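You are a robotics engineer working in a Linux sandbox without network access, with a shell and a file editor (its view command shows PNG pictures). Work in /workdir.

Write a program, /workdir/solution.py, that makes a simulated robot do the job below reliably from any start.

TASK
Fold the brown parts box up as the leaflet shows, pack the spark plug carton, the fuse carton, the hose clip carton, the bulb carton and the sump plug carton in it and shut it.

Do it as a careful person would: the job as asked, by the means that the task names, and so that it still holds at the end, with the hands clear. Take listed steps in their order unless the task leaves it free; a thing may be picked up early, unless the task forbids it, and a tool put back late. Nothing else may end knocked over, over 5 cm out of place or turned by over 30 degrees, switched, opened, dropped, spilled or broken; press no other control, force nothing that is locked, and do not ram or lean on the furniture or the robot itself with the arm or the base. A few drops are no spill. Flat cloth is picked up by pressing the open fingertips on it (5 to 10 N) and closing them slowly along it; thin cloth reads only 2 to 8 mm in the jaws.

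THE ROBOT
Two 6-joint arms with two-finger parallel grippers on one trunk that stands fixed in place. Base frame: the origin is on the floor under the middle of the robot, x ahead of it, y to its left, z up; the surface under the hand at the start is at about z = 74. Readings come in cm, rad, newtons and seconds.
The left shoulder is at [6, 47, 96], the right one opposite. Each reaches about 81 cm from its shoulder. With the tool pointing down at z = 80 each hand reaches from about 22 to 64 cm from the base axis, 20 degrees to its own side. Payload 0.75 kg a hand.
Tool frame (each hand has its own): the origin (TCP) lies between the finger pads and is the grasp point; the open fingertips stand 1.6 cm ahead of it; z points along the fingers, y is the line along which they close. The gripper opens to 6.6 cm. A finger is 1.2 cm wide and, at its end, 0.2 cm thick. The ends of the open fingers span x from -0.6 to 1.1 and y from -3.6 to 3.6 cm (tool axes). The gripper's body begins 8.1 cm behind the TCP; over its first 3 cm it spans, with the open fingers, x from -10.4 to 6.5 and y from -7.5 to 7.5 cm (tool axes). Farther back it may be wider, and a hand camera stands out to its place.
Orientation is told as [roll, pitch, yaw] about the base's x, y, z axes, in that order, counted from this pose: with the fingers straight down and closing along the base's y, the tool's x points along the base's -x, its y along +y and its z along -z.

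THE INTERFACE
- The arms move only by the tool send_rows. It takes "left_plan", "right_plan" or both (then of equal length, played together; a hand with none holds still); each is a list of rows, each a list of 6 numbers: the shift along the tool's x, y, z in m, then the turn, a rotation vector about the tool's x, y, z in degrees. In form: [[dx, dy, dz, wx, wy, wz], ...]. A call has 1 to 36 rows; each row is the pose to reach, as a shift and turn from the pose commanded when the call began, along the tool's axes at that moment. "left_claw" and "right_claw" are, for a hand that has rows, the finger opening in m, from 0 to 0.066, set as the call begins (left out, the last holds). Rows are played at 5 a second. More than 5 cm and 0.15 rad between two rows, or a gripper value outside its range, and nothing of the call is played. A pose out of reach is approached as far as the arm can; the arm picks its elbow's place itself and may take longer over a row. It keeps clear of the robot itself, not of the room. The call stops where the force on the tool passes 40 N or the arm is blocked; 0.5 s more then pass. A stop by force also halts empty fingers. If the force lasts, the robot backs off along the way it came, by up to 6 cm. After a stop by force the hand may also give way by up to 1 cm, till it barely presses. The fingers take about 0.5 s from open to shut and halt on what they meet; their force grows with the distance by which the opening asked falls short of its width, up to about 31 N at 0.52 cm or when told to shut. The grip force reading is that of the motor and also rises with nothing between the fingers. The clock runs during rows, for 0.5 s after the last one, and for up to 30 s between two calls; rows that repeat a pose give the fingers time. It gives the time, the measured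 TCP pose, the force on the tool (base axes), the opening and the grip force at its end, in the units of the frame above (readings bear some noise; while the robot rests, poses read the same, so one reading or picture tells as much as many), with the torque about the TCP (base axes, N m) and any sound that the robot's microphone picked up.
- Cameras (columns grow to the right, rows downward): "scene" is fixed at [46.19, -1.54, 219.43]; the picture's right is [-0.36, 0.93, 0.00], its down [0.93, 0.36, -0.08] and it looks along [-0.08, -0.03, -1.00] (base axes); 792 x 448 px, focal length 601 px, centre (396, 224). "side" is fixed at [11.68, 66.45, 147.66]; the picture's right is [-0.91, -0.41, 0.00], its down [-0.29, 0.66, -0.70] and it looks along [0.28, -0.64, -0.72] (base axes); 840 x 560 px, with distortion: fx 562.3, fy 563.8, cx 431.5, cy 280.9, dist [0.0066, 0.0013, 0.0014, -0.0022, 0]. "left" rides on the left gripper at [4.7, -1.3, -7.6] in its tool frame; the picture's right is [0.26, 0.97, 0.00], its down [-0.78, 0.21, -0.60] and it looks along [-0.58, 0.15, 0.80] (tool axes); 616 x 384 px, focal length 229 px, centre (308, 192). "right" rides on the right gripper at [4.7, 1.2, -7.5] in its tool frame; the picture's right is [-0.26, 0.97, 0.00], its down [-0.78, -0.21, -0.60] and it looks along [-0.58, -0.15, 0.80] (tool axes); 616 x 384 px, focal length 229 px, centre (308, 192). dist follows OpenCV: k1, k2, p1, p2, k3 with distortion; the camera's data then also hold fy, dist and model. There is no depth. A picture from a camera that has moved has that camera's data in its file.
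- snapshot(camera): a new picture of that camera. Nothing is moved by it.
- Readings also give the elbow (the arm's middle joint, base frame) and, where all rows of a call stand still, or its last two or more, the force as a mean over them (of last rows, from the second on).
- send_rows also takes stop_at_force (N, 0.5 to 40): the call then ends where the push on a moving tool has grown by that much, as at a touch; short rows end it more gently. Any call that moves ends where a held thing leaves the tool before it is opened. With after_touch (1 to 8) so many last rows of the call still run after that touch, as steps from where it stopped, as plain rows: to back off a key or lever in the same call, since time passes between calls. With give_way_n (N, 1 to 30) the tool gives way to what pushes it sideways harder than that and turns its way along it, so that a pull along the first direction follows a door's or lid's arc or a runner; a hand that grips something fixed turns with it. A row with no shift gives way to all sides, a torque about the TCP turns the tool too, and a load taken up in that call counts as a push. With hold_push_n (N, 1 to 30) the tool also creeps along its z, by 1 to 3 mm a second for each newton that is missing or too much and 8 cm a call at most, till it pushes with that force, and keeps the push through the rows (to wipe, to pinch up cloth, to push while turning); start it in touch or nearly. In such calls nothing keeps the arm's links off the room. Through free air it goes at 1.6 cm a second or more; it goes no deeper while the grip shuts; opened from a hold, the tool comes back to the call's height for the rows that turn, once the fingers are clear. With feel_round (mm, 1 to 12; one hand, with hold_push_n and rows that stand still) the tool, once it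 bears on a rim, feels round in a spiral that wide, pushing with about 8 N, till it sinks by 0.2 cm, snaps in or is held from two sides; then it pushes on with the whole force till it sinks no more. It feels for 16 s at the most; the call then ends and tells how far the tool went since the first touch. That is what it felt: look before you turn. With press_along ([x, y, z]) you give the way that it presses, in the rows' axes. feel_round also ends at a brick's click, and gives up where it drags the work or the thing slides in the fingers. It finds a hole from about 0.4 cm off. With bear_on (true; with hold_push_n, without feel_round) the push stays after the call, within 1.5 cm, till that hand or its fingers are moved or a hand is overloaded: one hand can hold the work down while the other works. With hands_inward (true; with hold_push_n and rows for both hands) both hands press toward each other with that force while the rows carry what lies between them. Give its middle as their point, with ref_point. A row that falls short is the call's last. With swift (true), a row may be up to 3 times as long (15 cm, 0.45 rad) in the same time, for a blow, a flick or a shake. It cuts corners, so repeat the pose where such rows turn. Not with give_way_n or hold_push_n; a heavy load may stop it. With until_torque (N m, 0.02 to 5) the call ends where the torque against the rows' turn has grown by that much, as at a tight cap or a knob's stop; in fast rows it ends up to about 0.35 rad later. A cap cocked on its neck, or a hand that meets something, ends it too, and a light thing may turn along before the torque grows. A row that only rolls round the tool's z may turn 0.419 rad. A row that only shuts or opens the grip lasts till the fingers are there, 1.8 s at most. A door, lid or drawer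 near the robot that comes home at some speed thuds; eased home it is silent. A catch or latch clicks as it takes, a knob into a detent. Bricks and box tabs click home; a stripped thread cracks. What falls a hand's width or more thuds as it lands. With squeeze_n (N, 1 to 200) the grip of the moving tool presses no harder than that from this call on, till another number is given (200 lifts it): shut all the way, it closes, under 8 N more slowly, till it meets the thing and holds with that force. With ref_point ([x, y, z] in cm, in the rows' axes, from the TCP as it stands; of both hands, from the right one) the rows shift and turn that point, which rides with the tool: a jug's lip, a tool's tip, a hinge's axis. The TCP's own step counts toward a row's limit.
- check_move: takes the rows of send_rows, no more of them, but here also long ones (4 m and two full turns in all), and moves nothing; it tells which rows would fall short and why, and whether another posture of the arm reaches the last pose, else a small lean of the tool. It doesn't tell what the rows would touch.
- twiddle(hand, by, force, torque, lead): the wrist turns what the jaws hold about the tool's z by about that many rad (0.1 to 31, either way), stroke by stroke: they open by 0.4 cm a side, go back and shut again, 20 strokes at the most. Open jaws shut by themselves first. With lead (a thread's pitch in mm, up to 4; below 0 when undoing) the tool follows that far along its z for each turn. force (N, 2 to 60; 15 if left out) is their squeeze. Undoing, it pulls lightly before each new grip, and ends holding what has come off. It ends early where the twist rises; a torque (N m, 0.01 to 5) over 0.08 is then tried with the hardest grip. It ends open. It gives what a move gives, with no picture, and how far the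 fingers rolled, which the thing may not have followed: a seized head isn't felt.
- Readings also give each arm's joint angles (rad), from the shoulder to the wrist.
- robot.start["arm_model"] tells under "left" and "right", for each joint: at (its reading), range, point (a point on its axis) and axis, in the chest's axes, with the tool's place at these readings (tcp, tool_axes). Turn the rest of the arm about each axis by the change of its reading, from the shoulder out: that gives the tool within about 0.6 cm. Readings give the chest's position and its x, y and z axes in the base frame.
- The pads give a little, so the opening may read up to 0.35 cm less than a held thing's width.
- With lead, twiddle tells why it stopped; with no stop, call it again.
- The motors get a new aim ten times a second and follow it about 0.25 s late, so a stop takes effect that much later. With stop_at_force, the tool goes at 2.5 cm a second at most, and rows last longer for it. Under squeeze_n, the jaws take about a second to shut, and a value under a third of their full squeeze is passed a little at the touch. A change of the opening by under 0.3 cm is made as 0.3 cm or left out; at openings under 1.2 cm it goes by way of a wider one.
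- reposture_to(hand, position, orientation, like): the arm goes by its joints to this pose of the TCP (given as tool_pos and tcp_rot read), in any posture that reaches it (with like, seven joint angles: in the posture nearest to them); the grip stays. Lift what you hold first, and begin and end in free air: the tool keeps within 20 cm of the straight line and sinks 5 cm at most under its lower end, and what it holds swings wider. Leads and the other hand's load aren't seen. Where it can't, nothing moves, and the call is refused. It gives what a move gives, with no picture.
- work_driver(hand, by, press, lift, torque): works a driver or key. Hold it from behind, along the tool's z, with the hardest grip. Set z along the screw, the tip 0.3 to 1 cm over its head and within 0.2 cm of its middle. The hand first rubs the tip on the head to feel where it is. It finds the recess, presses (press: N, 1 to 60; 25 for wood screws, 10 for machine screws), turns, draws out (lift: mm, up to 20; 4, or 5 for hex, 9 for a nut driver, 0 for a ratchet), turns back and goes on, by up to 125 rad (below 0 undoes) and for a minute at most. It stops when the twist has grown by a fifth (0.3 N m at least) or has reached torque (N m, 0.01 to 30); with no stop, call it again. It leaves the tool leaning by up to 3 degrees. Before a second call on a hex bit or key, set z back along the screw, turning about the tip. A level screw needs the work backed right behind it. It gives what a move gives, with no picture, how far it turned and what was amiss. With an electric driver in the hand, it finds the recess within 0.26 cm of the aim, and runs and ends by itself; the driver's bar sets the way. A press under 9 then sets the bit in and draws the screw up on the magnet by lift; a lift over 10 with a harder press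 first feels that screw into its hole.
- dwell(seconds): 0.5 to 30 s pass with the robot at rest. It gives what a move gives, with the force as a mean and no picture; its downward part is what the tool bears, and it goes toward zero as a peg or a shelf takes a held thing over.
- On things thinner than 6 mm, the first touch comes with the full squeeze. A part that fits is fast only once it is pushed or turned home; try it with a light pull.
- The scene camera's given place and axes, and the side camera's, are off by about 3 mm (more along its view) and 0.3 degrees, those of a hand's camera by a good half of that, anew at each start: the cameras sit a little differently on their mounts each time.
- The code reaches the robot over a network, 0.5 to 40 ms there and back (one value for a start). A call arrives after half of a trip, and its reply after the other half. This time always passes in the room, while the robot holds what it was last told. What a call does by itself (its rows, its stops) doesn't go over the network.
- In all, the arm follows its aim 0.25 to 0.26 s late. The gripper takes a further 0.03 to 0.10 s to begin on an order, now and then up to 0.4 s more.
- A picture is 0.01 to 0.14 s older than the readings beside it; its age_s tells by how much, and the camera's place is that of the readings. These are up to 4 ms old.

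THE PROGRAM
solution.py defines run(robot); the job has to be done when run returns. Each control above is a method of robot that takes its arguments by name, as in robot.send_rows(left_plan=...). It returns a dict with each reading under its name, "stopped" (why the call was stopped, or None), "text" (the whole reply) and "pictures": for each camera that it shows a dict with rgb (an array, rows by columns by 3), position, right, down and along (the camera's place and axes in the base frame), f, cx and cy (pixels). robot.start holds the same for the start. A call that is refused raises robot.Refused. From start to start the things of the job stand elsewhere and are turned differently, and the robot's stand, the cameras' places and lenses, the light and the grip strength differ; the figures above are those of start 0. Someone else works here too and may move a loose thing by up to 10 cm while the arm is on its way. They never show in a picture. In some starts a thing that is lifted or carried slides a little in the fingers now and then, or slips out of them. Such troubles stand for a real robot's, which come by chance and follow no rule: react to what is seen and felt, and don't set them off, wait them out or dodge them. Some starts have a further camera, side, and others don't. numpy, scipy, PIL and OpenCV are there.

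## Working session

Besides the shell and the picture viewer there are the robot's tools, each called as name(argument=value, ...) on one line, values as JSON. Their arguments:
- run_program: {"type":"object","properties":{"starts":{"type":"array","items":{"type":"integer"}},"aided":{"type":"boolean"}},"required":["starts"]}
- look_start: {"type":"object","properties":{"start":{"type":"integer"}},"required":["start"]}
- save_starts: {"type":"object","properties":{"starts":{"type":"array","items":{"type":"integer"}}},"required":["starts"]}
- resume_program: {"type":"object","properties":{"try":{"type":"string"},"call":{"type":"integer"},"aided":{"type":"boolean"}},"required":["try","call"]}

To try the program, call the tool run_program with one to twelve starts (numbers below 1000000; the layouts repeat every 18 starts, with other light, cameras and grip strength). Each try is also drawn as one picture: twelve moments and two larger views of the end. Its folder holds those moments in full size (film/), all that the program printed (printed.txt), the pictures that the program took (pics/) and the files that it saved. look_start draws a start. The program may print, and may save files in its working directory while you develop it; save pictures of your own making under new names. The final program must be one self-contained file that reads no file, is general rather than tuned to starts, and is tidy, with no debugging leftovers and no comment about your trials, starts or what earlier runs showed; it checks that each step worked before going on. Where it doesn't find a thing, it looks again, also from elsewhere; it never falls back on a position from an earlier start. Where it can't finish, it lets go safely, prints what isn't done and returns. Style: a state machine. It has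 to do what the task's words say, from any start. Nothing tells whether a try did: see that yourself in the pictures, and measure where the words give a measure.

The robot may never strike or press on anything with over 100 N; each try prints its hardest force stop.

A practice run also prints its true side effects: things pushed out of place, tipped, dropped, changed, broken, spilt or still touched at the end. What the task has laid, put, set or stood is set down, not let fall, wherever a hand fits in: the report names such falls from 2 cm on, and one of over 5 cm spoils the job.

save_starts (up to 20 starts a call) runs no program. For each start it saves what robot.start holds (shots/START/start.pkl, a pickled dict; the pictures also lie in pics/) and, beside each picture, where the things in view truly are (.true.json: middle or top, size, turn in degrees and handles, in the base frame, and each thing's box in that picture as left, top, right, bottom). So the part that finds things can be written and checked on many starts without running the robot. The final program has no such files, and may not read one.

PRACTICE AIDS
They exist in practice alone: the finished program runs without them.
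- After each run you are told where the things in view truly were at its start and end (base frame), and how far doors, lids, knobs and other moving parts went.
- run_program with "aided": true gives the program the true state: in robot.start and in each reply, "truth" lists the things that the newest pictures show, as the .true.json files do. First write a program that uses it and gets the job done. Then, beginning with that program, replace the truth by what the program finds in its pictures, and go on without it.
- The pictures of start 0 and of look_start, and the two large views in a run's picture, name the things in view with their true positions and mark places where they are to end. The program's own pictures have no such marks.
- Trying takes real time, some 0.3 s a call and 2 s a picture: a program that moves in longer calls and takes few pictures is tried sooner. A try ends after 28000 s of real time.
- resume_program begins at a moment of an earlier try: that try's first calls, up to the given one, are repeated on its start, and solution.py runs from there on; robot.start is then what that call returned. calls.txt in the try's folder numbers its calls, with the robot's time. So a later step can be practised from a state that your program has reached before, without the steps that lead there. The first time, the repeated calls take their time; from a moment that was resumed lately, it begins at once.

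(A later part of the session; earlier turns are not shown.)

```bash
cd /workdir; cat src/b_vision.py
```

```text
# ---------------------------------------------------------------- pictures

class Picture:
    """A camera picture, the place it was taken from, and its pixels sorted by colour."""

    def __init__(self, data, pose=None, slack=(0.15, 0.4)):
        self.data = data
        axes = np.column_stack([data['right'], data['down'], data['along']])
        self.pose = pose or Pose(vec(*data['position']), Rotation.from_matrix(axes).as_matrix())
        self.slack = slack  # how far off that place may be, in cm and degrees
        rgb = cv2.GaussianBlur(data['rgb'].astype(np.float32), (0, 0), 0.6)
        self.red_over_blue = rgb[..., 0] - rgb[..., 2]
        self.warmth = self.red_over_blue / (rgb.sum(2) + 40)
        self.light = np.log(rgb.mean(2) + 8)
        red, green, blue = np.moveaxis(np.log(rgb + 8), 2, 0)
        u, v = red - green, blue - green
        table = (u < -0.17) & (u > -0.7) & (abs(v + 0.2 * (u + 0.35)) < 0.13)
        card = (u > 0.07) & (u < 0.45) & (v < -0.14) & (v > -0.7) & (v < -0.9 * u)
        usual = np.median(self.light[table | card]) if (table | card).any() else 5.0
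        black = (self.light < usual - 0.6) & (abs(u) < 0.28) & (abs(v) < 0.28)
        hand = cv2.morphologyEx(black.astype(np.uint8), cv2.MORPH_OPEN, np.ones((7, 7)))
        masks = {'table': table & (hand == 0), 'card': card & (hand == 0),
                 'clear': cv2.dilate(hand, np.ones((7, 7))) == 0,
                 'green': (u < -0.3) & (v < -0.18), 'red': (u > 0.55) & (v > -0.35),
                 'yellow': (v < -0.75) & (u < 0.38), 'blue': (v > 0.3) & (u < -0.2),
                 'white': (abs(u) < 0.12) & (abs(v) < 0.13) & (self.light > usual + 0.1)}
        table, card = (cv2.morphologyEx(masks[name].astype(np.uint8), cv2.MORPH_OPEN, np.ones((size, size)))
                       for name, size in (('table', 3), ('card', 5)))
        masks['ground'] = cv2.morphologyEx(table | card, cv2.MORPH_CLOSE, np.ones((3, 3)))
        self.mask = {name: mask.astype(np.float32) for name, mask in masks.items()}

    def project(self, points):
        seen = (points - self.pose.p) @ self.pose.R
        depth = np.maximum(seen[..., 2], 0.5)
        x, y = seen[..., 0] / depth, seen[..., 1] / depth
        data = self.data
        if 'dist' in data:
            k1, k2, p1, p2, k3 = data['dist']
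            r = x * x + y * y
            gain = 1 + r * (k1 + r * (k2 + r * k3))
            x, y = (x * gain + 2 * p1 * x * y + p2 * (r + 2 * x * x),
                    y * gain + p1 * (r + 2 * y * y) + 2 * p2 * x * y)
        pixels = np.stack([x * data['f'] + data['cx'], y * data.get('fy', data['f']) + data['cy']], -1)
        return np.where(seen[..., 2:] > 1.5, pixels - 0.5, -1e3)

    def sample(self, image, pixels):
        """Values of an image, or of a named mask, at a two-dimensional array of pixels."""
        image = self.mask[image] if isinstance(image, str) else image
        return cv2.remap(image, pixels.astype(np.float32), None, cv2.INTER_LINEAR)

    def from_above(self, image, height=0.0):
        """The picture laid out on the map of the table."""
        return self.sample(image, self.project(MAP_POINTS + Z * height))

    def edges(self, pixels, normals, reach):
        """Offsets along the normals, and there the steps from card to table and in brightness."""
        offsets = np.arange(-reach - 4, reach + 4.1, 0.5)
        line = pixels[:, None] + normals[:, None] * offsets[:, None]

        def profile(image):
            values = self.sample(image, line)
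            return lambda shift: values[:, 8 + shift:len(offsets) - 8 + shift]

        warmth, colour, light, clear = map(profile, (self.warmth, self.red_over_blue, self.light, 'clear'))
        to_table = (warmth(-6) > 0.09) & (np.minimum(warmth(4), warmth(7)) < -0.035)
        return (offsets[8:-8], to_table * (colour(-2) - colour(2)) / 16,
                abs(light(-2) - light(2)) * (clear(0) > 0.99) / 0.16)


MAP_CELL = 0.5
MAP_X, MAP_Y = np.arange(0, 90, MAP_CELL), np.arange(-80, 80, MAP_CELL)
MAP_POINTS = np.stack(np.broadcast_arrays(MAP_X[:, None], MAP_Y, TABLE), -1)


def map_index(points):
    cells = np.round((points[..., :2] - [MAP_X[0], MAP_Y[0]]) / MAP_CELL).astype(int)
    return cells[..., 0].clip(0, len(MAP_X) - 1), cells[..., 1].clip(0, len(MAP_Y) - 1)


def disc(radius):
    size = 2 * round(radius / MAP_CELL) + 1
    return cv2.getStructuringElement(cv2.MORPH_ELLIPSE, (size, size))


def around(point, radius):
    return np.linalg.norm(MAP_POINTS[..., :2] - point[:2], axis=2) < radius


def bench_maps(picture):
    """Maps of the bench top in front of the leaflet, and of the leaflet that leans at its far edge."""
    table = cv2.morphologyEx((picture.from_above('table') > 0.5).astype(np.uint8), cv2.MORPH_OPEN, disc(1.5))
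    outlines, _ = cv2.findContours(table, cv2.RETR_EXTERNAL, cv2.CHAIN_APPROX_SIMPLE)
    pieces = [outline for outline in outlines if cv2.contourArea(outline) * MAP_CELL ** 2 > 150]
    if not pieces:
        raise Trouble('the bench top is not in view')
    top = cv2.fillConvexPoly(np.zeros_like(table), cv2.convexHull(np.vstack(pieces)), 1)
    paper = (picture.from_above('white') > 0.5) & (MAP_X > 52)[:, None] & (cv2.erode(top, disc(2)) > 0)
    leaflet = cv2.morphologyEx(paper.astype(np.uint8), cv2.MORPH_CLOSE, disc(0.5))
    _, labels, sizes, _ = cv2.connectedComponentsWithStats(leaflet)
    large = np.flatnonzero(sizes[1:, cv2.CC_STAT_AREA] * MAP_CELL ** 2 > 60) + 1
    leaflet = np.maximum.accumulate(np.isin(labels, large), 0)
    return (cv2.erode(top & ~leaflet, disc(1.0)) > 0), leaflet


def fingertip_pixels(pictures, expected):
    """Where the open fingers' tip corners show in a hand camera's pictures."""
    light = np.max([picture.light for picture in pictures], 0)
    found = []
    for side, pixel in zip((-1, 1), expected):
        patch = cv2.getRectSubPix(light, (33, 33), tuple(map(float, pixel)))
        patch = np.exp(cv2.resize(patch, (165, 165), interpolation=cv2.INTER_CUBIC))
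        finger, ground = np.percentile(patch, (6, 65))
        rows, columns = np.nonzero(patch < finger + 0.4 * (ground - finger))
        tip = np.argmax(-side * 0.5 * columns - 0.87 * rows)
        found.append(pixel + (vec(columns[tip], rows[tip]) - 82) / 5)
    return np.array(found)


# ---------------------------------------------------------------- the box

CARD = 0.3
Panel = namedtuple('Panel', 'parent pivot axis outline')


def blank_panels():
    """The flat blank in the box frame: x along the front wall, y from the front toward the lid."""
    def mirrored(corners):
        return [(-x, y) for x, y in reversed(corners)]

    def panel(parent, pivot, axis, corners):
        return Panel(parent, vec(*pivot, CARD / 2), axis, np.array(corners))

    panels = {}
    for name, parent, hinge, corners in (
            ('floor', None, 0, [(10.17, -7.42), (10.17, 7.42)]),
            ('front', 'floor', -7.42, [(10.2, -12.72), (10.2, -7.42)]),
            ('top', 'front', -12.72, [(9.85, -13.4), (9.85, -12.72)]),
            ('inner', 'top', -13.4, [(9.62, -18.57), (9.85, -13.4)]),
            ('back', 'floor', 7.42, [(10.2, 7.42), (10.2, 12.69)]),
            ('lid', 'back', 12.69, [(9.75, 12.69), (9.75, 26.49)]),
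            ('flap', 'lid', 26.49, [(9.2, 26.49), (8.05, 31.0)])):
        panels[name] = panel(parent, (0, hinge), np.sign(hinge) * X, corners + mirrored(corners))
    wall = [(10.17, -7.09), (15.48, -7.09), (15.48, 7.09), (10.17, 7.09)]
    ear = [(10.48, 7.09), (15.27, 7.09), (15.27, 11.15), (14.25, 13.08), (10.48, 13.08)]
    front_ear = [(x, -y) for x, y in reversed(ear)]
    wing = [(9.69, 13.25), (10.64, 13.5), (11.3, 13.95), (12.19, 14.85), (13.3, 16.5),
            (14.2, 18.2), (14.2, 24.15), (9.69, 25.95)]
    for side in (1, -1):
        for part, parent, pivot, axis, corners in (
                ('side', 'floor', (side * 10.17, 0), -side * Y, wall),
                ('front ear', sided('side', side), (0, -7.09), -X, front_ear),
                ('back ear', sided('side', side), (0, 7.09), X, ear),
                ('wing', 'lid', (side * 9.69, 0), -side * Y, wing)):
            panels[sided(part, side)] = panel(parent, pivot, axis, corners if side > 0 else mirrored(corners))
    return panels


def sided(part, side):
    return ('near ' if side > 0 else 'far ') + part


def carried_by(hinge, name):
    return name is not None and (name == hinge or carried_by(hinge, PANELS[name].parent))


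def rim_samples():
    """Points along the rims of both faces: panel, point, direction, face, and whether it is a cut."""
    samples = []
    for number, (name, panel) in enumerate(PANELS.items()):
        hinges = [each for other, each in PANELS.items() if name in (other, each.parent) and each.parent]
        for a, b in zip(panel.outline, np.roll(panel.outline, -1, 0)):
            count = int(np.linalg.norm(b - a) / 0.5)
            for x, y in (a + (b - a) * (k + 0.5) / count for k in range(count)):
                cut = all(abs(np.cross(vec(x, y, 0) - each.pivot, each.axis)[2]) > 0.01 for each in hinges)
                if not (name == 'inner' and y < -18.5 and 3.6 < abs(x) < 7.6):  # the tabs stand out there
                    samples += [(number, (x, y, CARD * (0.5 + 0.35 * face)), (*unit(b - a), 0), face, cut)
                                for face in (-1, 1)]
    return [np.array(column) for column in zip(*samples)]


def half_planes(outline):
    along = unit(np.roll(outline, -1, 0) - outline)
    out = np.column_stack([along[:, 1], -along[:, 0]])
    return np.resize(np.column_stack([out, -dot(out, outline)]), (8, 3))


PANELS = blank_panels()
HINGES = list(PANELS)[1:]
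CARRIES = np.array([[carried_by(hinge, name) for hinge in HINGES] for name in PANELS])
RIM_PANEL, RIM_POINT, RIM_ALONG, RIM_FACE, RIM_CUT = rim_samples()
BOUNDS = np.array([half_planes(panel.outline) for panel in PANELS.values()])
Contour = namedtuple('Contour', 'panel point pixel normal free')


class Box:
    """Where the box lies and how far its hinges are folded.

    The box frame is mirrored if need be, so that its x always points to the robot.
    """

    def __init__(self, centre, yaw):
        self.centre, self.yaw = centre, yaw
        self.mirror = -1 if math.cos(yaw) > 0 else 1
        self.angle = dict.fromkeys(HINGES, 0.0)

    @property
    def axes(self):
        return rot(Z * self.yaw) * [self.mirror, 1, 1]

    def world(self, points):
        return self.centre + np.asarray(points, float) @ self.axes.T

    def local(self, points):
        return (points - self.centre) @ self.axes

    def frames(self):
        """Turns and shifts that take each panel from the flat blank into the room."""
        frames = {'floor': (self.axes, self.centre)}
        for name in HINGES:
            panel = PANELS[name]
            (R, t), fold = frames[panel.parent], rot(panel.axis * math.radians(self.angle[name]))
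            frames[name] = R @ fold, t + R @ (panel.pivot - fold @ panel.pivot)
        return [np.array(column) for column in zip(*frames.values())]

    def surface(self):
        """Points all over the card."""
        flat = grid((-15.4, 15.4), (-18.5, 30.9), step=0.4)
        within = (BOUNDS @ np.column_stack([flat, np.ones(len(flat))]).T).max(1) <= 0
        flat = np.column_stack([flat, np.full(len(flat), CARD / 2)])
        return np.vstack([flat[inside] @ R.T + t for inside, R, t in zip(within, *self.frames())])

    def shadow(self, eye):
        """The panels' outlines as they fall on the table when seen from a point."""
        for panel, R, t in zip(PANELS.values(), *self.frames()):
            rays = np.insert(panel.outline, 2, CARD / 2, 1) @ R.T + t - eye
            yield eye + rays * (TABLE - eye[2]) / rays[:, 2:]

    def contour(self, picture):
        """The rims that show against the room (free) or against card well behind them."""
        (R, t), eye = self.frames(), picture.pose.p
        point = np.einsum('nij,nj->ni', R[RIM_PANEL], RIM_POINT) + t[RIM_PANEL]
        along, face = np.einsum('nij,nj->ni', R[RIM_PANEL], RIM_ALONG), R[RIM_PANEL, :, 2]
        out, face, view = np.cross(along, face) * self.mirror, face * RIM_FACE[:, None], unit(eye - point)
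        across = unit(np.cross(along, view))
        across *= np.sign(dot(across, face + out))[:, None]
        face_seen, cut_seen = dot(view, face) > 0, dot(view, out) > 0
        cut_width = CARD * dot(view, out) * picture.data['f'] / np.linalg.norm(eye - point, axis=1)
        ridge = face_seen & RIM_CUT & (cut_width > 2.5) & (point[:, 2] > TABLE + 1)
        shown = (ridge | (face_seen != cut_seen)) & (picture.sample('clear', picture.project(point)[None])[0] > 0)
        panel, point, along, across, ridge = (each[shown] for each in (RIM_PANEL, point, along, across, ridge))
        origin = np.einsum('pji,pj->pi', R, eye - t)[:, None]

        def depth_behind(targets):
            rays = (targets - eye) @ R
            with np.errstate(all='ignore'):
                ratio = (CARD / 2 - origin[..., 2]) / rays[..., 2]
                spot = origin + rays * ratio[..., None]
                spot[..., 2] = 1
                hit = (ratio > 0) & ((spot @ BOUNDS.transpose(0, 2, 1)).max(2) <= 0)
            hit[panel, np.arange(len(panel))] = False
            return (np.where(hit, ratio, np.inf).min(0) - 1) * np.linalg.norm(targets - eye, axis=1)

        behind = np.minimum(depth_behind(point + 0.2 * across), depth_behind(point + 0.38 * across))
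        keep = (depth_behind(point) > -0.6) & ((behind > 1.2) | ridge)
        pixel = picture.project(point)
        normal = unit(picture.project(point + 0.05 * along) - pixel)[:, ::-1] * [1, -1]
        normal *= np.sign(dot(normal, picture.project(point + 0.05 * across) - pixel))[:, None]
        return Contour(panel[keep], point[keep], pixel[keep], normal[keep], (np.isinf(behind) & ~ridge)[keep])

    def search(self, picture, yaws):
        """Find the box anywhere on the table, by its silhouette at its present folds."""
        seen = picture.from_above('card') - picture.from_above('table')
        outlines = [points[:, :2] - self.centre[:2] for points in self.shadow(picture.pose.p)]
        radius, best = 72, (0,)
        seen = np.pad(seen, radius)
        allowed = (abs(MAP_X - 42) < 22)[:, None] & (abs(MAP_Y) < 32)
        for yaw in yaws:
            shape = np.zeros((2 * radius + 1,) * 2, np.float32)
            for outline in outlines:
                cells = outline @ rot(Z * (yaw - self.yaw))[:2, :2].T / MAP_CELL + radius
                cv2.fillConvexPoly(shape, np.round(cells[:, ::-1]).astype(np.int32), 1)
            shape = 2 * shape - cv2.dilate(shape, disc(3))
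            score = cv2.matchTemplate(seen, shape, cv2.TM_CCORR) * allowed / abs(shape).sum()
            best = max(best, (score.max(), yaw, score.argmax()))
        if best[0] < 0.45:
            return False
        self.centre, self.yaw = MAP_POINTS.reshape(-1, 3)[best[2]].copy(), best[1]
        return True

    def evidence(self, pictures):
        """How well the pictures bear out the present pose and folds, in rim samples."""
        total = 0.0
        for picture in pictures:
            rim = self.contour(picture)
            if len(rim.pixel):
                _, to_table, shade = picture.edges(rim.pixel, rim.normal, 1.5)
                inside = picture.sample('table', (rim.pixel - 3 * rim.normal)[None])[0]
                outside = picture.sample('card', (rim.pixel + 3 * rim.normal)[None])[0]
                edge = np.maximum(to_table, shade).max(1).clip(0, 1)
                total += np.sum(edge - 0.4 - inside - 0.6 * outside * rim.free)
        return total

    def scan(self, pictures, hinge, low, high):
        """Find a hinge's angle within a range; tell by how much it beats any rival angle."""
        angles = np.arange(low, high + 1, 3.0)
        guess, scores = self.angle[hinge], []
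        for self.angle[hinge] in angles:
            scores.append(self.evidence(pictures) - 0.02 * abs(self.angle[hinge] - guess))
        self.angle[hinge] = best = angles[np.argmax(scores)]
        return max(scores) - np.max(scores, where=abs(angles - best) > 14, initial=min(scores))

    def fit(self, pictures, loose=(), ignore=(), shift=(0.6, 2.0), reaches=(12, 8, 5, 4, 3)):
        """Refine pose, folds and the cameras' places on the rims; tell the share of rims matched.

        The loose hinges may turn freely; what the ignored ones carry is left out.
        """
        leeway = np.concatenate(
            [[shift[0], shift[0], math.radians(shift[1])],
             [math.radians(8 if hinge in loose else 1.5 if self.angle[hinge] else 0.05) for hinge in HINGES]]
            + [np.repeat([each.slack[0], math.radians(each.slack[1])], 3) for each in pictures])
        used = ~CARRIES[:, [HINGES.index(hinge) for hinge in ignore]].any(1)
        moved, first = np.zeros(len(leeway)), 3 + len(HINGES)
        for reach in reaches:
            rows, errors, weights, count = [np.zeros((0, len(leeway)))], [[]], [[]], 0
            for k, picture in enumerate(pictures):
                rim = self.contour(picture)
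                rim = Contour(*(column[used[rim.panel]] for column in rim))
                if len(rim.pixel):
                    error, weight = rim_offsets(picture, rim, reach)
                    own, camera = self.slopes(picture, rim)
                    rows.append(np.zeros((len(error), len(leeway))))
                    rows[-1][:, :first], rows[-1][:, first + 6 * k:first + 6 * k + 6] = own, camera
                    errors.append(error)
                    weights.append(weight)
                    count += len(error)
            slope, error, weight = np.vstack(rows), np.concatenate(errors), np.concatenate(weights)
            step, scale = np.zeros(len(leeway)), max(0.7, reach / 6)
            for _ in range(4):
                trust = weight / (scale ** 2 + (error - slope @ step) ** 2) / 4
                step = np.linalg.solve(slope.T @ (slope * trust[:, None]) + np.diag(leeway ** -2),
                                       slope.T @ (trust * error) - moved / leeway ** 2)
            moved += step
            self.centre, self.yaw = self.centre + vec(*step[:2], 0), self.yaw + step[2]
            for hinge, change in zip(HINGES, np.degrees(step[3:first])):
                self.angle[hinge] += change if hinge in loose or self.angle[hinge] else 0
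            for picture, change in zip(pictures, step[first:].reshape(-1, 6)):
                picture.pose = Pose(picture.pose.p + change[:3], rot(change[3:]) @ picture.pose.R)
        return np.sum((weight > 0) & (abs(error - slope @ step) < 1.5)) / (count + 20)

    def slopes(self, picture, rim):
        """How each rim sample moves across its edge with pose and folds, and with the camera."""
        pull = np.stack([dot(picture.project(rim.point + 0.01 * axis) - rim.pixel, rim.normal) / 0.01
                         for axis in (X, Y, Z)], 1)
        R, t = self.frames()
        columns = [pull[:, 0], pull[:, 1], np.cross(rim.point - self.centre, pull)[:, 2]]
        for k, hinge in enumerate(HINGES):
            pivot, axis = R[k + 1] @ PANELS[hinge].pivot + t[k + 1], R[k + 1] @ PANELS[hinge].axis
            columns.append(np.cross(rim.point - pivot, pull) @ axis * self.mirror * CARRIES[rim.panel, k])
        return np.column_stack(columns), -np.hstack([pull, np.cross(rim.point - picture.pose.p, pull)])


def rim_offsets(picture, rim, reach):
    """How far, in pixels, the picture's edges lie from the model's rims, and their weights."""
    offsets, to_table, shade = picture.edges(rim.pixel, rim.normal, reach)
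    edge = np.where(rim.free[:, None], to_table, shade * (reach <= 5))
    peaks = (edge > 0.5) & (edge >= np.roll(edge, 1, 1)) & (edge >= np.roll(edge, -1, 1))
    best = np.argmax(peaks * np.sqrt(abs(edge)) * np.exp(-(offsets / reach) ** 2), 1)[:, None]
    around = np.take_along_axis(edge, (best + np.arange(-2, 3)).clip(0, len(offsets) - 1), 1).clip(0) ** 2
    error = offsets[best[:, 0]] + 0.5 * (around @ np.arange(-2, 3)) / (around.sum(1) + 1e-9)
    return error, peaks.any(1) * np.where(rim.free, 1.0, 0.3)


# ---------------------------------------------------------------- the cartons

CARTONS = {'spark plug': ('green', (9.0, 2.3, 2.3)), 'fuse': ('red', (7.0, 2.8, 2.0)),
           'hose clip': ('white', (6.5, 3.4, 2.4)), 'bulb': ('yellow', (6.0, 3.4, 2.2)),
           'sump plug': ('blue', (5.5, 4.0, 2.2))}
HALF_TURN = np.diag([-1.0, -1.0, 1.0])


def cuboid_edges():
    """Points along a cube's edges, with the normals of the two faces that meet there."""
    samples = [(a * np.roll(Y, k) + b * np.roll(Z, k) + along * np.roll(X, k), a * np.roll(Y, k), b * np.roll(Z, k))
               for k in range(3) for a in (-1, 1) for b in (-1, 1) for along in np.linspace(-0.8, 0.8, 7)]
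    return [np.array(column) for column in zip(*samples)]


EDGE_POINT, EDGE_FACE_A, EDGE_FACE_B = cuboid_edges()


class Carton:
    """One carton: size is along the axes of its pose, length first and height last."""

    def __init__(self, name):
        self.name, self.colour, self.size = name, CARTONS[name][0], vec(*CARTONS[name][1])
        self.pose = None

    def points(self, pose=None):
        pose = pose or self.pose
        return pose.p + grid(*zip(-self.size / 2, self.size / 2), step=0.4) @ pose.R.T

    def outline_match(self, picture, centres, axes, margin):
        """For many poses, the share of the silhouette with ground outside it and none inside."""
        eye = np.einsum('nji,nj->ni', axes, picture.pose.p - centres)[:, None]
        point = EDGE_POINT * self.size / 2
        on_outline = dot(eye - point, EDGE_FACE_A) * dot(eye - point, EDGE_FACE_B) < 0
        across = unit(np.cross(np.cross(EDGE_FACE_A, EDGE_FACE_B), eye - point))
        across *= margin * np.sign(dot(across, EDGE_FACE_A + EDGE_FACE_B))[..., None]
        outside, inside = (picture.project(centres[:, None] + each @ axes.transpose(0, 2, 1))
                           for each in (point + across, point - across))
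        seen = on_outline * picture.sample('clear', outside)
        contrast = picture.sample('ground', outside) - picture.sample('ground', inside)
        return dot(contrast, seen) / np.maximum(seen.sum(1), 0.8 * on_outline.sum(1))

    def fit(self, picture, pose, shift, turn):
        """The best level pose within a shift and a turn of a given one, and its match."""
        pixel = np.linalg.norm(pose.p - picture.pose.p) / picture.data['f']
        while True:
            steps = grid((-1, 1), (-1, 1), (-1, 1), step=0.3) * [shift, shift, math.radians(turn)]
            centres = pose.p + steps[:, :2] @ pose.R[:, :2].T
            axes = Rotation.from_rotvec(steps[:, 2:] * Z).as_matrix() @ pose.R
            margin = max(0.25, 1.6 * pixel, 0.35 * shift)
            match = sum(self.outline_match(picture, centres, axes, margin * k) for k in (0.7, 1.4)) / 2
            near_best = np.flatnonzero(match > match.max() - 0.01)
            best = near_best[np.argmin(np.linalg.norm(steps[near_best] - steps[near_best].mean(0), axis=1))]
            pose = Pose(centres[best], axes[best])
            if shift < 0.25:
                return pose, match[best] * self.colour_match(picture, pose)
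            shift, turn = shift * 0.4, turn * 0.4

    def colour_match(self, picture, pose):
        pixels = picture.project(pose.p + (self.points(pose) - pose.p) * 0.8)[None]
        share = {colour: picture.sample(colour, pixels).mean() for colour, _ in CARTONS.values()}
        own = share.pop(self.colour)
        share.pop('white', None)
        return float(np.clip(own / 0.15 - sum(share.values()) / 0.1, 0, 1))

    def search(self, picture, where):
        """Find the carton near its last pose, or else lying on any long face in a part of the map."""
        colour = cv2.blur(picture.from_above(self.colour, 2), (5, 5))
        ground = cv2.blur(picture.from_above('table', 2) + picture.from_above('card', 2), (25, 25))
        promise = colour * ground * where
        flat, before = vec(*CARTONS[self.name][1]), self.size
        pose, match = self.fit(picture, self.pose, 1.5, 20) if self.pose else (None, 0.0)
        found = [(match + 0.03, before, pose)]
        for _ in range(4):
            spot = MAP_POINTS.reshape(-1, 3)[promise.argmax()]
            if promise.max() < 0.08 or max(match for match, _, _ in found) > 0.75:
                break
            promise *= np.linalg.norm(MAP_POINTS - spot, axis=2) > 5
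            for self.size, yaw in product((flat, flat[[0, 2, 1]]), (0, 60, 120)):
                guess = Pose(spot + Z * self.size[2] / 2, rot(Z * math.radians(yaw)))
                pose, match = self.fit(picture, guess, 2.2, 35)
                doubt = 0.08 * (self.size[2] != flat[2]) + 0.06 * (self.size[2] != before[2])
                found.append((match * where[map_index(pose.p)] - doubt, self.size, pose))
        match, size, pose = max(found, key=lambda each: each[0])
        if match < 0.45:
            self.size = before
            return False
        turned = self.pose and pose.R[:, 0] @ self.pose.R[:, 0] < 0
        self.size, self.pose = size, Pose(pose.p, pose.R @ HALF_TURN if turned else pose.R)
        return True
```

```bash
cd /workdir; cat src/d_workplace.py
```

```text
# ---------------------------------------------------------------- moving about the bench

NO_PUSH = np.zeros(3)
PLATFORM_EDGE, PLATFORM_TOP = 18.0, 83.3  # the robot's own deck overhangs the bench
# Where the box is worked on, with y toward the front arm's side, and where hands come low around it.
Place = namedtuple('Place', 'x y room')
FOLDING_PLACE = Place(40.3, 3.6, (((-19, 19), (-24, 26)), ((-3.5, 10), (-34, 0)), ((-4.5, 4.5), (0, 38))))
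LID_PLACE = FOLDING_PLACE._replace(y=4.2)
PACKING_PLACE = Place(35.5, 2.5, (((-4.5, 4.5), (0, 43)),))
ROOM_FOR_BLANK = (((-17.5, 17.5), (-15.5, 27)), ((-12, 12), (-21, 33.5)))
# Offset from the blank's middle, lean away from the arm, lean across, and roll, for the left hand.
CALIBRATION_VIEWS = (((-3, 10, 15), 0.3, 0, 0), ((2, 8, 10), 0.5, 0.4, 70), ((-6, 6, 10), 0, -0.4, -70),
                     ((-3, 2, 10), 0.6, -0.3, -20), ((-2, 6, 9), 0.7, -0.6, 60), ((-4, 14, 11), 0, 0.3, 30))


class Workplace(Rig):
    """Knows where things are, and moves the hands in the box frame.

    The front arm is the one on the front wall's side, the rear arm the one on the lid's.
    """

    def __init__(self, robot):
        super().__init__(robot)
        self.box = self.bench = self.leaflet = None
        self.cartons = [Carton(name) for name in CARTONS]
        self.packed = []

    @property
    def front(self):
        return self.arms[self.box.mirror < 0]

    @property
    def rear(self):
        return self.arms[self.box.mirror > 0]

    def other(self, arm):
        return self.arms[arm is self.arms[0]]

    def tool(self, point, fingers, x=X, finger=None, gap=OPEN, depth=1.6):
        """The pose that brings to a point the middle between the fingers, or the finger on one side."""
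        axes = self.box.axes
        R = frame(axes @ fingers, axes @ x)
        y = 0 if finger is None else gap / 2 * np.sign(R[:, 1] @ axes @ finger)
        return Pose(self.box.world(point) - R @ [FINGERTIP[0], y, depth], R)

    def plan(self, arm, poses, push=None, **how):
        return arm.line(poses, push=None if push is None else self.box.axes @ push, **how)

    def go(self, arm, poses, push=None, **how):
        self.play(self.plan(arm, poses, push, **how))

    def swing(self, arm, pose, **how):
        self.play(arm.swing(pose, **how))

    def rise(self, arm, height, **how):
        self.go(arm, [arm.raised(arm.goal, height)], step=2.5, **how)

    def draw_back(self, arm, distance, **how):
        self.go(arm, [Pose(arm.goal.p - arm.goal.R[:, 2] * distance, arm.goal.R)], step=2.5, **how)

    def relax(self, arm):
        self.go(arm, [arm.goal], NO_PUSH, rest=2)

    def reach(self, arm, pose, above, claw, tolerance=0.15):
        """Come down on a pose from above and settle there."""
        self.swing(arm, arm.raised(pose, above), claw=claw)
        self.go(arm, [pose], step=2, rest=1, learn=True)
        self.settle(arm, tolerance)

    def pinch(self, arm, what):
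        self.go(arm, [arm.goal], claw=0, rest=4)
        if not 0.08 < arm.gap < 0.6:
            raise Trouble(f'the fingers missed the {what}')

    def stand_by(self, arm, x=X):
        """Wait above the arm's own end of the blank."""
        y, height = (-18, 11) if arm is self.front else (27, 11 + 22 * sin(self.box.angle['back']))
        self.swing(arm, self.tool((0, y, height), lean(22, y * Y), x))

    def hold_down(self, arm, y, tilt=30):
        """Press on the middle line of the box with closed fingers, so that it stays put."""
        def fingertips(z):
            return self.tool((0, y, z), lean(tilt, -Y if arm is self.front else Y))

        self.stand_by(self.other(arm))
        self.swing(arm, fingertips(9.5), claw=0, rest=1)
        self.check_box_unmoved()
        self.go(arm, [fingertips(1.5)], step=2, rest=1, learn=True)
        self.settle(arm, 0.3)
        self.go(arm, [fingertips(0.4)], step=0.3, rest=1)
        self.go(arm, [arm.goal], -22 * Z, rest=2)

    def let_go(self, arm, height=9):
        self.relax(arm)
        self.rise(arm, height)

    def stow(self, *arms):
        """Take hands out over the bench's ends, where they hide nothing."""
        for arm in arms:
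            if arm.goal.p[2] < TABLE + 22:
                self.rise(arm, TABLE + 22 - arm.goal.p[2])
        self.play(*(arm.swing(Pose(vec(20, 66 * arm.side, 104), TOOL_DOWN), claw=OPEN) for arm in arms))

    def obstacles(self, but=None, box=None):
        others = [each.points() for each in self.cartons if each is not but]
        return cKDTree(np.vstack([(box or self.box).surface()] + others))

    def crowding(self, arm, pose, gap, obstacles):
        """By how much the gripper comes too near to anything, at a pose and on the way down to it."""
        poses = [arm.raised(pose, height) for height in (3, 7)] + [pose]
        if not all(arm.reaches(each, 0.06) for each in poses):
            return math.inf
        shape = np.tile(gripper_points(gap), (len(poses), 1))
        points = np.vstack([each.p + gripper_points(gap) @ each.R.T for each in poses])
        (x, _, z), up = points.T, FINGERTIP[2] - shape[:, 2]
        on_leaflet = self.leaflet[map_index(points + X * (1.5 - 0.8 * (z - TABLE))[:, None])]
        distance = np.min([obstacles.query(points, distance_upper_bound=2)[0],
                           np.hypot((x - PLATFORM_EDGE).clip(0), (z - PLATFORM_TOP).clip(0)) - 0.3,
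                           np.linalg.norm((points - arm.shoulder)[:, :2], axis=1) - 11,
                           np.where(up > 2, z - TABLE - 0.6, 2), np.where(on_leaflet, -1, 2)], 0)
        return np.max(0.35 + 0.07 * up.clip(0, 10) - distance)

    def pressing(self, arm, tracks, obstacles):
        """Poses in which the closed fingertips press along the first of some tracks that they can.

        The obstacles are given for the beginning, the middle and the end of the way.
        """
        for points, tilt, swing in product(tracks, (22, 32, 10, 42, 50), (0, 30, -30, 60, -60, 90, -90)):
            R = frame(lean(tilt, rot(Z * math.radians(swing)) @ (arm.shoulder - points[0]) * [1, 1, 0]), -X)
            poses = [Pose(point - R @ FINGERTIP, R) for point in points]
            if all(self.crowding(arm, Pose(p + 0.3 * Z, R), 0, near) < 0.1 and arm.inverse(Pose(p, R))[4] > 0.35
                   for (p, _), near in zip((poses[0], poses[len(poses) // 2], poses[-1]), obstacles)):
                return poses
        raise Trouble(f'the {arm.name} hand cannot press at {np.round(tracks[0][0]).tolist()}')

    # ---- seeing

    def overviews(self):
        """Pictures of the bench: from the fixed cameras, then from the hands, which must be stowed."""
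        yield self.scene_picture()
        if 'side' in self.robot.start['pictures']:
            yield Picture(self.robot.snapshot(camera='side')['pictures']['side'])
        for arm in self.arms:
            for x, y in ((32, 40), (50, 36), (38, 14)):
                pose = Pose(vec(x, y * arm.side, TABLE), frame(lean(20, arm.side * Y), -X))
                self.swing(arm, arm.raised(pose, 24), claw=OPEN, rest=2)
                yield self.hand_picture(arm)
            self.stow(arm)

    def find_blank(self):
        self.bench, self.leaflet = bench_maps(self.scene_picture())
        for picture in self.overviews():
            box = Box(vec(FOLDING_PLACE.x, 0, TABLE), math.pi)
            if box.search(picture, np.radians(np.arange(0, 360, 3))):
                self.box = Box(box.centre, box.yaw)
                if self.box.fit([picture], shift=(2, 4)) > 0.5:
                    return
        raise Trouble('the blank is not to be seen')

    def sight_blank(self, arm):
        """Locate the hand's camera against the blank from several poses, and its fingertips."""
        views, pictures = [], []
        for offset, away, across, roll in CALIBRATION_VIEWS:
            point = self.box.centre + vec(*offset) * [1, arm.side, 1]
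            out = unit((point - arm.shoulder) * [1, 1, 0])
            axes = frame(-Z + out * away + np.cross(Z, out) * across * arm.side,
                         rot(Z * math.radians(roll * arm.side)) @ -out)
            self.swing(arm, arm.raised(Pose(point, axes), 0), claw=OPEN, rest=2)
            picture = self.hand_picture(arm)
            pictures.append(picture)
            expected = picture.project(arm.pose.p + FINGERTIP_CORNERS @ arm.pose.R.T)
            picture.slack = (2, 8)
            if self.box.fit([picture], shift=(1e-3, 1e-3), reaches=(40, 30, 20, 12, 8, 5, 4, 3, 3)) > 0.45:
                views.append((arm.q, picture))
        self.stow(arm)
        if len(views) < 4:
            raise Trouble(f'the {arm.name} camera does not find the blank')
        return views, fingertip_pixels(pictures, expected)

    def calibrate_on_blank(self):
        shift, turn = self.calibrate([self.sight_blank(arm) for arm in self.arms])
        self.box.centre, self.box.yaw = rot(Z * turn) @ self.box.centre + shift, self.box.yaw + turn
        scene = self.scene_picture()
        scene.slack = (0.35, 0.3)
        if self.box.fit([scene], shift=(1e-3, 1e-3), reaches=(8, 6, 4, 3, 3)) < 0.5:
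            raise Trouble('the blank has been moved')
        self.scene_pose = scene.pose

    def find_cartons(self):
        """Locate every carton that is not packed yet; the hands must be stowed."""
        missing = [carton for carton in self.cartons if carton not in self.packed]
        for picture in self.overviews():
            missing = [carton for carton in missing if not carton.search(picture, self.bench)]
            if not missing:
                return self.stow_all()
        raise Trouble(f'the {missing[0].name} carton is not to be seen')

    def stow_all(self, but=None):
        out = [arm for arm in self.arms if arm is not but and abs(arm.goal.p[1]) < 62]
        if out:
            self.stow(*out)

    def look(self, ranges=None, viewer=None):
        """Update the box's pose, and the angles of the hinges named with the range each may be in.

        If an angle stays in doubt, the viewer, a free hand, looks again from higher up.
        """
        ranges, pictures = ranges or {}, []
        for again in (False, True):
            if again:
                self.rise(viewer, 7, claw=OPEN, rest=1)
            pictures += [self.hand_picture(arm) for arm in self.arms if abs(arm.goal.p[1]) < 45]
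            pictures.append(self.scene_picture())
            if self.box.fit(pictures, ignore=ranges) < 0.3:
                self.find_box_again(pictures, ranges)
            lead = min([self.box.scan(pictures, hinge, *span) for hinge, span in ranges.items()], default=99)
            self.box.fit(pictures, loose=ranges, reaches=(5, 4, 3))
            if lead > 5 or viewer is None:
                break
        return self.box.angle

    def check_box_unmoved(self):
        centre, yaw = self.box.centre, self.box.yaw
        self.look()
        if np.linalg.norm(self.box.centre - centre) + 15 * abs(wrap(self.box.yaw - yaw)) > 2.5:
            raise Trouble('the box has been moved')

    def find_box_again(self, pictures, ranges):
        for picture in pictures[::-1]:
            box = copy.deepcopy(self.box)
            if (box.search(picture, box.yaw + np.radians(np.arange(-45, 46, 3)))
                    and box.fit(pictures, ignore=ranges, shift=(2, 5)) > 0.3):
                self.box = box
                return
        raise Trouble('the box is not to be seen')

    # ---- shifting the box

    def placed(self, place, share=1.0):
        """A copy of the box that has come a share of the way to a place, square to the robot."""
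        box = copy.deepcopy(self.box)
        box.centre = box.centre + share * (vec(place.x, place.y * box.mirror, TABLE) - box.centre)
        box.yaw += share * wrap(math.pi * (box.mirror > 0) - box.yaw)
        return box

    def is_at(self, place, slack, y):
        """Whether the box is square, and its middle line at some y near enough to where it should be."""
        goal = self.placed(place)
        off = goal.world(y * Y) - self.box.world(y * Y)
        return (abs(vec(*off[:2], math.degrees(goal.yaw - self.box.yaw))) < slack * vec(1.0, 1.1, 3.0)).all()

    def drag_box(self, place):
        """Press a fingertip of each hand on the card and slide it to a place."""
        boxes = [self.placed(place, share) for share in np.linspace(0, 1, 13)]
        obstacles = [self.obstacles(box=box) for box in boxes[::6]]
        front = (-3, 0, 3) if self.box.angle['front'] > 5 else (-15, -10, -3)
        front, rear = ((-3,), (5,)) if self.box.angle['back'] > 5 else (front, (24, 17, 10))
        paths = {arm: self.pressing(arm, [[box.world((0, y, 0.4)) for box in boxes] for y in choices], obstacles)
                 for arm, choices in ((self.front, front), (self.rear, rear))}
        for arm, path in paths.items():
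            self.swing(arm, arm.raised(path[0], 10), claw=0)
        self.look()
        if np.linalg.norm(self.box.centre - boxes[0].centre) > 1.5:
            return
        self.play(*(arm.line([arm.raised(path[0], 1)], step=2, rest=1, learn=True) for arm, path in paths.items()))
        self.play(*(arm.line(path[:1], step=0.3, rest=2, push=-8 * Z) for arm, path in paths.items()))
        ways = {arm: (path[-1].p - path[0].p) / max(0.7, np.linalg.norm(path[-1].p - path[0].p))
                for arm, path in paths.items()}
        self.play(*(arm.line(path[1:] + [Pose(path[-1].p + 0.3 * ways[arm], path[-1].R)], step=2, rest=1,
                             push=5 * ways[arm] - 11 * Z) for arm, path in paths.items()))
        self.box = boxes[-1]
        self.play(*(arm.line([arm.goal], rest=2, push=NO_PUSH) for arm in paths))
        self.play(*(arm.line([arm.raised(arm.goal, 11)], step=2.5) for arm in paths))
        self.look()

    def room_needed(self, place):
        """Map of where the blank slides on its way to a place, and where the hands come low there."""
        needed = np.zeros(MAP_POINTS.shape[:2], bool)
        for share in np.linspace(0, 1, 9):
            local = self.placed(place, share).local(MAP_POINTS)
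            for (x0, x1), (y0, y1) in ROOM_FOR_BLANK + place.room * int(share):
                needed |= (local[..., 0] > x0) & (local[..., 0] < x1) & (local[..., 1] > y0) & (local[..., 1] < y1)
        return needed
```

```bash
cd /workdir; python -c "
import cv2,numpy as np
d='runs/078_start60/pics/'
ims=[cv2.imread(d+n+'_left.png') for n in ['008','010','013','015','018','020']]
cv2.imwrite('dev/v.png',np.vstack([np.hstack(ims[:3]),np.hstack(ims[3:])]))
"
```

```text
(no output)
```

View /workdir/dev/v.png

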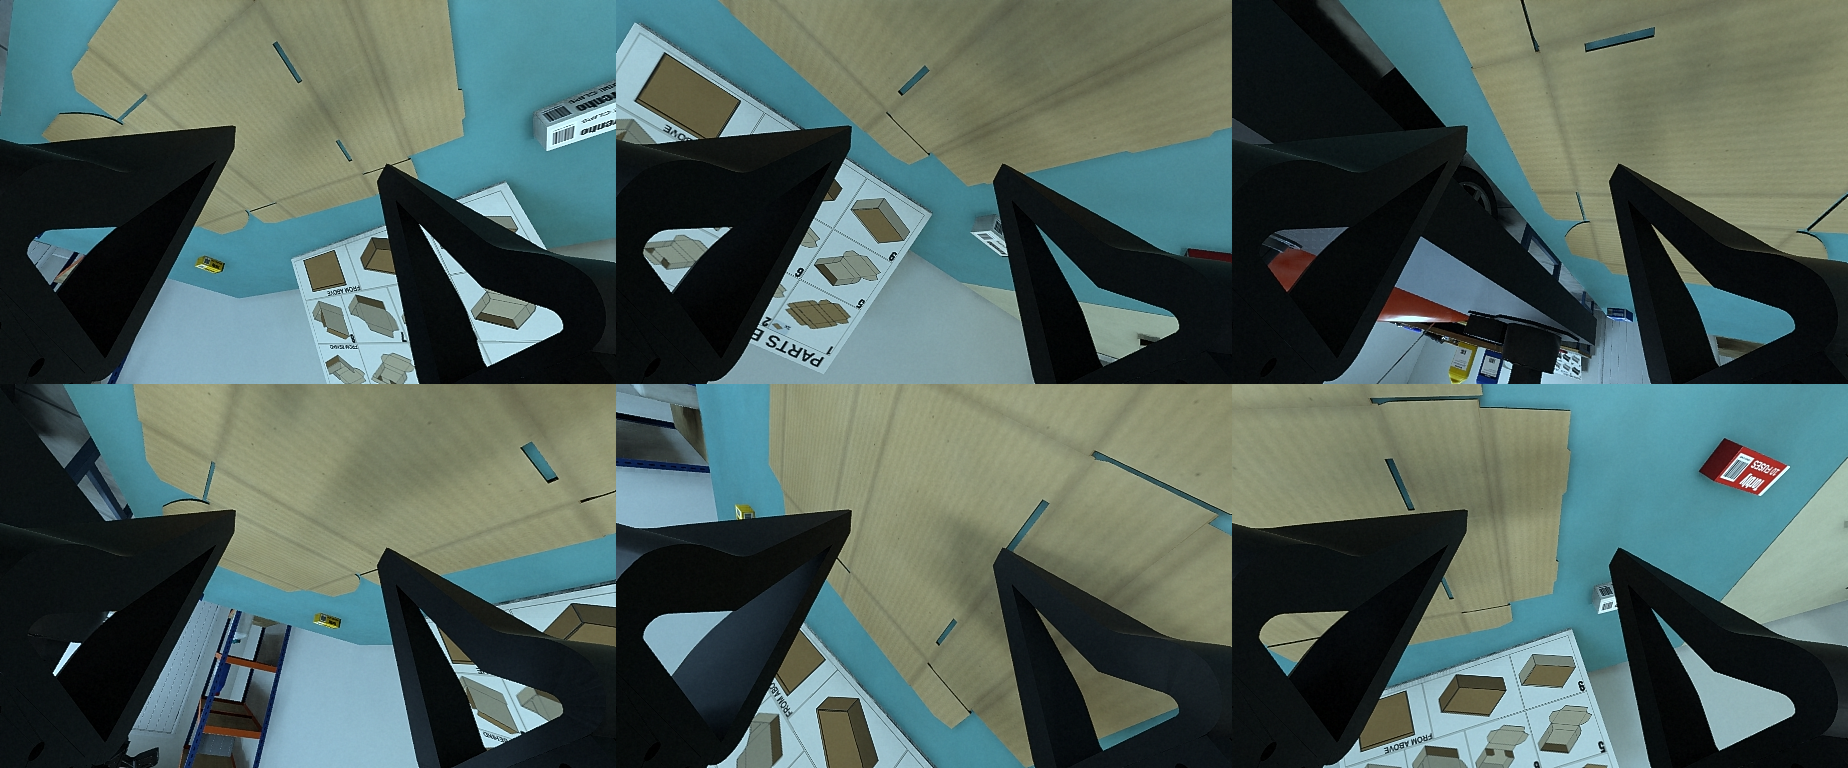

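```bash
cd /workdir; cat > dev/col.py <<'E'
import cv2,numpy as np,glob,sys,re
from collections import defaultdict
def stats(fn):
    rgb=cv2.GaussianBlur(cv2.imread(fn)[...,::-1].astype(np.float32),(0,0),0.6)
    r,g,b=np.moveaxis(np.log(rgb+8),2,0)
    u,v=r-g,b-g
    warm=(rgb[...,0]-rgb[...,2])/(rgb.sum(2)+40)
    light=np.log(rgb.mean(2)+8)
    table=(u<-0.17)&(u>-0.9)&(abs(v+0.2*(u+0.35))<0.25)&(light>4)
    card=(u>-0.05)&(u<0.5)&(v<-0.14)&(v>-0.8)&(light>4)
    return u,v,warm,table,card
for d in sorted(glob.glob('runs/07[78]_start*')):
    for cam in ('left','right','scene'):
        fs=sorted(glob.glob(d+'/pics/*_%s.png'%cam))[:7]
        if not fs: continue
        T=[];C=[]
        for f in fs:
            u,v,w,t,c=stats(f)
            T.append(np.c_[u[t],v[t],w[t]]);C.append(np.c_[u[c],v[c],w[c]])
        T=np.vstack(T);C=np.vstack(C)
        print(d[5:],cam.ljust(5),'table',np.round(np.median(T,0),3),'card',np.round(np.median(C,0),3), 'p10',np.round(np.percentile(C,10,0),3))
E
python dev/col.py
```

```text
077_start37 left  table [-0.341 -0.038 -0.089] card [ 0.189 -0.34   0.164] p10 [ 0.113 -0.372  0.103]
077_start37 right table [-0.359 -0.019 -0.101] card [ 0.2   -0.34   0.167] p10 [ 0.171 -0.378  0.142]
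077_start37 scene table [-0.36  -0.034 -0.095] card [ 0.211 -0.349  0.174] p10 [ 0.114 -0.4    0.103]
077_start38 left  table [-0.363  0.001 -0.107] card [ 0.171 -0.301  0.146] p10 [ 0.112 -0.331  0.1  ]
077_start38 right table [-0.369 -0.012 -0.106] card [ 0.192 -0.328  0.161] p10 [ 0.171 -0.364  0.146]
077_start38 scene table [-0.36  -0.023 -0.1  ] card [ 0.138 -0.212  0.107] p10 [ 0.11  -0.378  0.085]
077_start39 left  table [-0.317 -0.026 -0.087] card [ 0.203 -0.315  0.162] p10 [ 0.164 -0.349  0.131]
077_start39 right table [-0.338 -0.018 -0.095] card [ 0.209 -0.324  0.165] p10 [ 0.183 -0.365  0.149]
077_start39 scene table [-0.301 -0.016 -0.086] card [ 0.127 -0.2    0.103] p10 [ 0.105 -0.348  0.091]
077_start40 left  table [-0.339 -0.029 -0.092] card [ 0.197 -0.321  0.161] p10 [ 0.175 -0.347  0.142]
077_start40 right table [-0.38  -0.003 -0.112] card [ 0.174 -0.314  0.151] p10 [ 0.15  -0.348  0.137]
077_start40 scene table [-0.355 -0.04  -0.093] card [ 0.125 -0.234  0.111] p10 [ 0.106 -0.387  0.09 ]
077_start41 left  table [-0.338 -0.038 -0.089] card [ 0.195 -0.336  0.164] p10 [ 0.13  -0.363  0.107]
077_start41 right table [-0.351 -0.013 -0.101] card [ 0.198 -0.319  0.161] p10 [ 0.178 -0.358  0.145]
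077_start41 scene table [-0.312 -0.032 -0.082] card [ 0.244 -0.333  0.181] p10 [ 0.154 -0.384  0.116]
077_start44 left  table [-0.349 -0.019 -0.098] card [ 0.179 -0.31   0.153] p10 [ 0.105 -0.34   0.091]
077_start44 right table [-0.352 -0.023 -0.097] card [ 0.197 -0.33   0.163] p10 [ 0.173 -0.368  0.146]
077_start44 scene table [-0.438  0.008 -0.13 ] card [ 0.042 -0.186  0.071] p10 [ 0.027 -0.34   0.062]
077_start45 left  table [-0.334 -0.047 -0.085] card [ 0.186 -0.341  0.163] p10 [ 0.124 -0.375  0.11 ]
077_start45 right table [-0.325 -0.052 -0.081] card [ 0.224 -0.359  0.18 ] p10 [ 0.151 -0.399  0.118]
077_start45 scene table [-0.379 -0.005 -0.11 ] card [ 0.128 -0.226  0.11 ] p10 [ 0.08  -0.36   0.085]
077_start46 left  table [-0.326 -0.066 -0.076] card [ 0.196 -0.368  0.174] p10 [ 0.109 -0.397  0.107]
077_start46 right table [-0.351 -0.048 -0.088] card [ 0.202 -0.363  0.173] p10 [ 0.133 -0.403  0.115]
077_start46 scene table [-0.356 -0.039 -0.092] card [ 0.111 -0.225  0.103] p10 [ 0.071 -0.381  0.074]
077_start49 left  table [-0.334 -0.043 -0.086] card [ 0.179 -0.335  0.159] p10 [ 0.112 -0.367  0.105]
077_start49 right table [-0.32  -0.045 -0.082] card [ 0.215 -0.351  0.175] p10 [ 0.154 -0.386  0.125]
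077_start49 scene table [-0.314 -0.061 -0.074] card [ 0.145 -0.231  0.115] p10 [ 0.123 -0.394  0.091]
077_start51 left  table [-0.336 -0.02  -0.094] card [ 0.192 -0.314  0.157] p10 [ 0.125 -0.345  0.099]
077_start51 right table [-0.336 -0.036 -0.089] card [ 0.205 -0.34   0.169] p10 [ 0.141 -0.386  0.113]
077_start51 scene table [-0.379 -0.002 -0.11 ] card [ 0.095 -0.194  0.09 ] p10 [ 0.081 -0.34   0.082]
077_start53 left  table [-0.409  0.02  -0.127] card [ 0.13  -0.277  0.126] p10 [ 0.113 -0.308  0.116]
077_start53 right table [-0.368  0.015 -0.115] card [ 0.195 -0.307  0.156] p10 [ 0.178 -0.339  0.143]
077_start53 scene table [-0.375 -0.004 -0.109] card [ 0.101 -0.193  0.092] p10 [ 0.084 -0.341  0.083]
077_start54 left  table [-0.302 -0.046 -0.076] card [ 0.224 -0.343  0.176] p10 [ 0.155 -0.376  0.116]
077_start54 right table [-0.355  0.004 -0.108] card [ 0.206 -0.315  0.163] p10 [ 0.181 -0.353  0.146]
077_start54 scene table [-0.329 -0.037 -0.087] card [ 0.187 -0.327  0.16 ] p10 [ 0.098 -0.384  0.083]
078_start55 left  table [-0.333 -0.033 -0.089] card [ 0.201 -0.333  0.166] p10 [ 0.144 -0.362  0.118]
078_start55 right table [-0.353 -0.013 -0.102] card [ 0.207 -0.332  0.167] p10 [ 0.178 -0.372  0.146]
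078_start55 scene table [-0.371 -0.004 -0.108] card [ 0.123 -0.216  0.101] p10 [ 0.089 -0.372  0.078]
078_start56 left  table [-0.336 -0.02  -0.094] card [ 0.194 -0.317  0.159] p10 [ 0.127 -0.346  0.104]
078_start56 right table [-0.345 -0.025 -0.095] card [ 0.217 -0.341  0.172] p10 [ 0.194 -0.381  0.155]
078_start56 scene table [-0.369 -0.01  -0.107] card [ 0.196 -0.324  0.162] p10 [ 0.104 -0.367  0.094]
078_start57 left  table [-0.358 -0.023 -0.099] card [ 0.153 -0.311  0.144] p10 [ 0.131 -0.341  0.125]
078_start57 right table [-0.332 -0.044 -0.086] card [ 0.206 -0.35   0.172] p10 [ 0.138 -0.392  0.114]
078_start57 scene table [-0.331 -0.054 -0.082] card [ 0.124 -0.235  0.112] p10 [ 0.104 -0.388  0.089]
078_start58 left  table [-0.362 -0.013 -0.104] card [ 0.166 -0.297  0.144] p10 [ 0.145 -0.325  0.132]
078_start58 right table [-0.404  0.035 -0.131] card [ 0.149 -0.271  0.13 ] p10 [ 0.131 -0.305  0.12 ]
078_start58 scene table [-0.409  0.005 -0.122] card [ 0.084 -0.201  0.086] p10 [ 0.059 -0.338  0.075]
078_start59 left  table [-0.366 -0.04  -0.096] card [ 0.167 -0.334  0.155] p10 [ 0.066 -0.363  0.086]
078_start59 right table [-0.405  0.027 -0.128] card [ 0.152 -0.283  0.135] p10 [ 0.137 -0.325  0.124]
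078_start59 scene table [-0.426  0.002 -0.124] card [ 0.052 -0.192  0.076] p10 [ 0.038 -0.34   0.068]
078_start60 left  table [-0.523  0.079 -0.175] card [-0.032 -0.222  0.058] p10 [-0.043 -0.246  0.051]
078_start60 right table [-0.388 -0.007 -0.113] card [ 0.186 -0.345  0.164] p10 [ 0.118 -0.371  0.107]
078_start60 scene table [-0.402 -0.016 -0.112] card [ 0.076 -0.203  0.086] p10 [ 0.06  -0.371  0.065]
078_start61 left  table [-0.341 -0.046 -0.088] card [ 0.198 -0.344  0.168] p10 [ 0.181 -0.371  0.155]
078_start61 right table [-0.421  0.011 -0.128] card [ 0.158 -0.315  0.146] p10 [ 0.14  -0.36   0.132]
078_start61 scene table [-0.335 -0.021 -0.093] card [ 0.19  -0.339  0.164] p10 [ 0.09  -0.369  0.088]
078_start62 left  table [-0.345 -0.018 -0.097] card [ 0.189 -0.312  0.156] p10 [ 0.109 -0.344  0.092]
078_start62 right table [-0.346  0.008 -0.106] card [ 0.205 -0.296  0.156] p10 [ 0.188 -0.339  0.143]
078_start62 scene table [-0.354 -0.006 -0.102] card [ 0.208 -0.308  0.162] p10 [ 0.114 -0.367  0.098]
078_start63 left  table [-0.336 -0.042 -0.087] card [ 0.181 -0.334  0.159] p10 [ 0.114 -0.371  0.102]
078_start63 right table [-0.316 -0.041 -0.082] card [ 0.226 -0.344  0.177] p10 [ 0.163 -0.387  0.121]
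078_start63 scene table [-0.373 -0.024 -0.102] card [ 0.116 -0.226  0.105] p10 [ 0.088 -0.372  0.092]
078_start64 left  table [-0.317 -0.045 -0.081] card [ 0.199 -0.339  0.167] p10 [ 0.128 -0.364  0.107]
078_start64 right table [-0.363  0.023 -0.116] card [ 0.184 -0.285  0.147] p10 [ 0.168 -0.328  0.134]
078_start64 scene table [-0.402  0.004 -0.118] card [ 0.077 -0.192  0.083] p10 [ 0.058 -0.342  0.074]
078_start65 left  table [-0.427  0.009 -0.127] card [ 0.11  -0.295  0.125] p10 [ 0.091 -0.323  0.106]
078_start65 right table [-0.352 -0.015 -0.1  ] card [ 0.21  -0.336  0.169] p10 [ 0.17  -0.38   0.132]
078_start65 scene table [-0.381 -0.042 -0.098] card [ 0.098 -0.23   0.102] p10 [ 0.079 -0.387  0.091]
078_start66 left  table [-0.334 -0.025 -0.092] card [ 0.186 -0.312  0.156] p10 [ 0.134 -0.338  0.112]
078_start66 right table [-0.342 -0.037 -0.091] card [ 0.193 -0.337  0.164] p10 [ 0.125 -0.376  0.111]
078_start66 scene table [-0.375 -0.006 -0.107] card [ 0.098 -0.205  0.094] p10 [ 0.081 -0.345  0.085]
```

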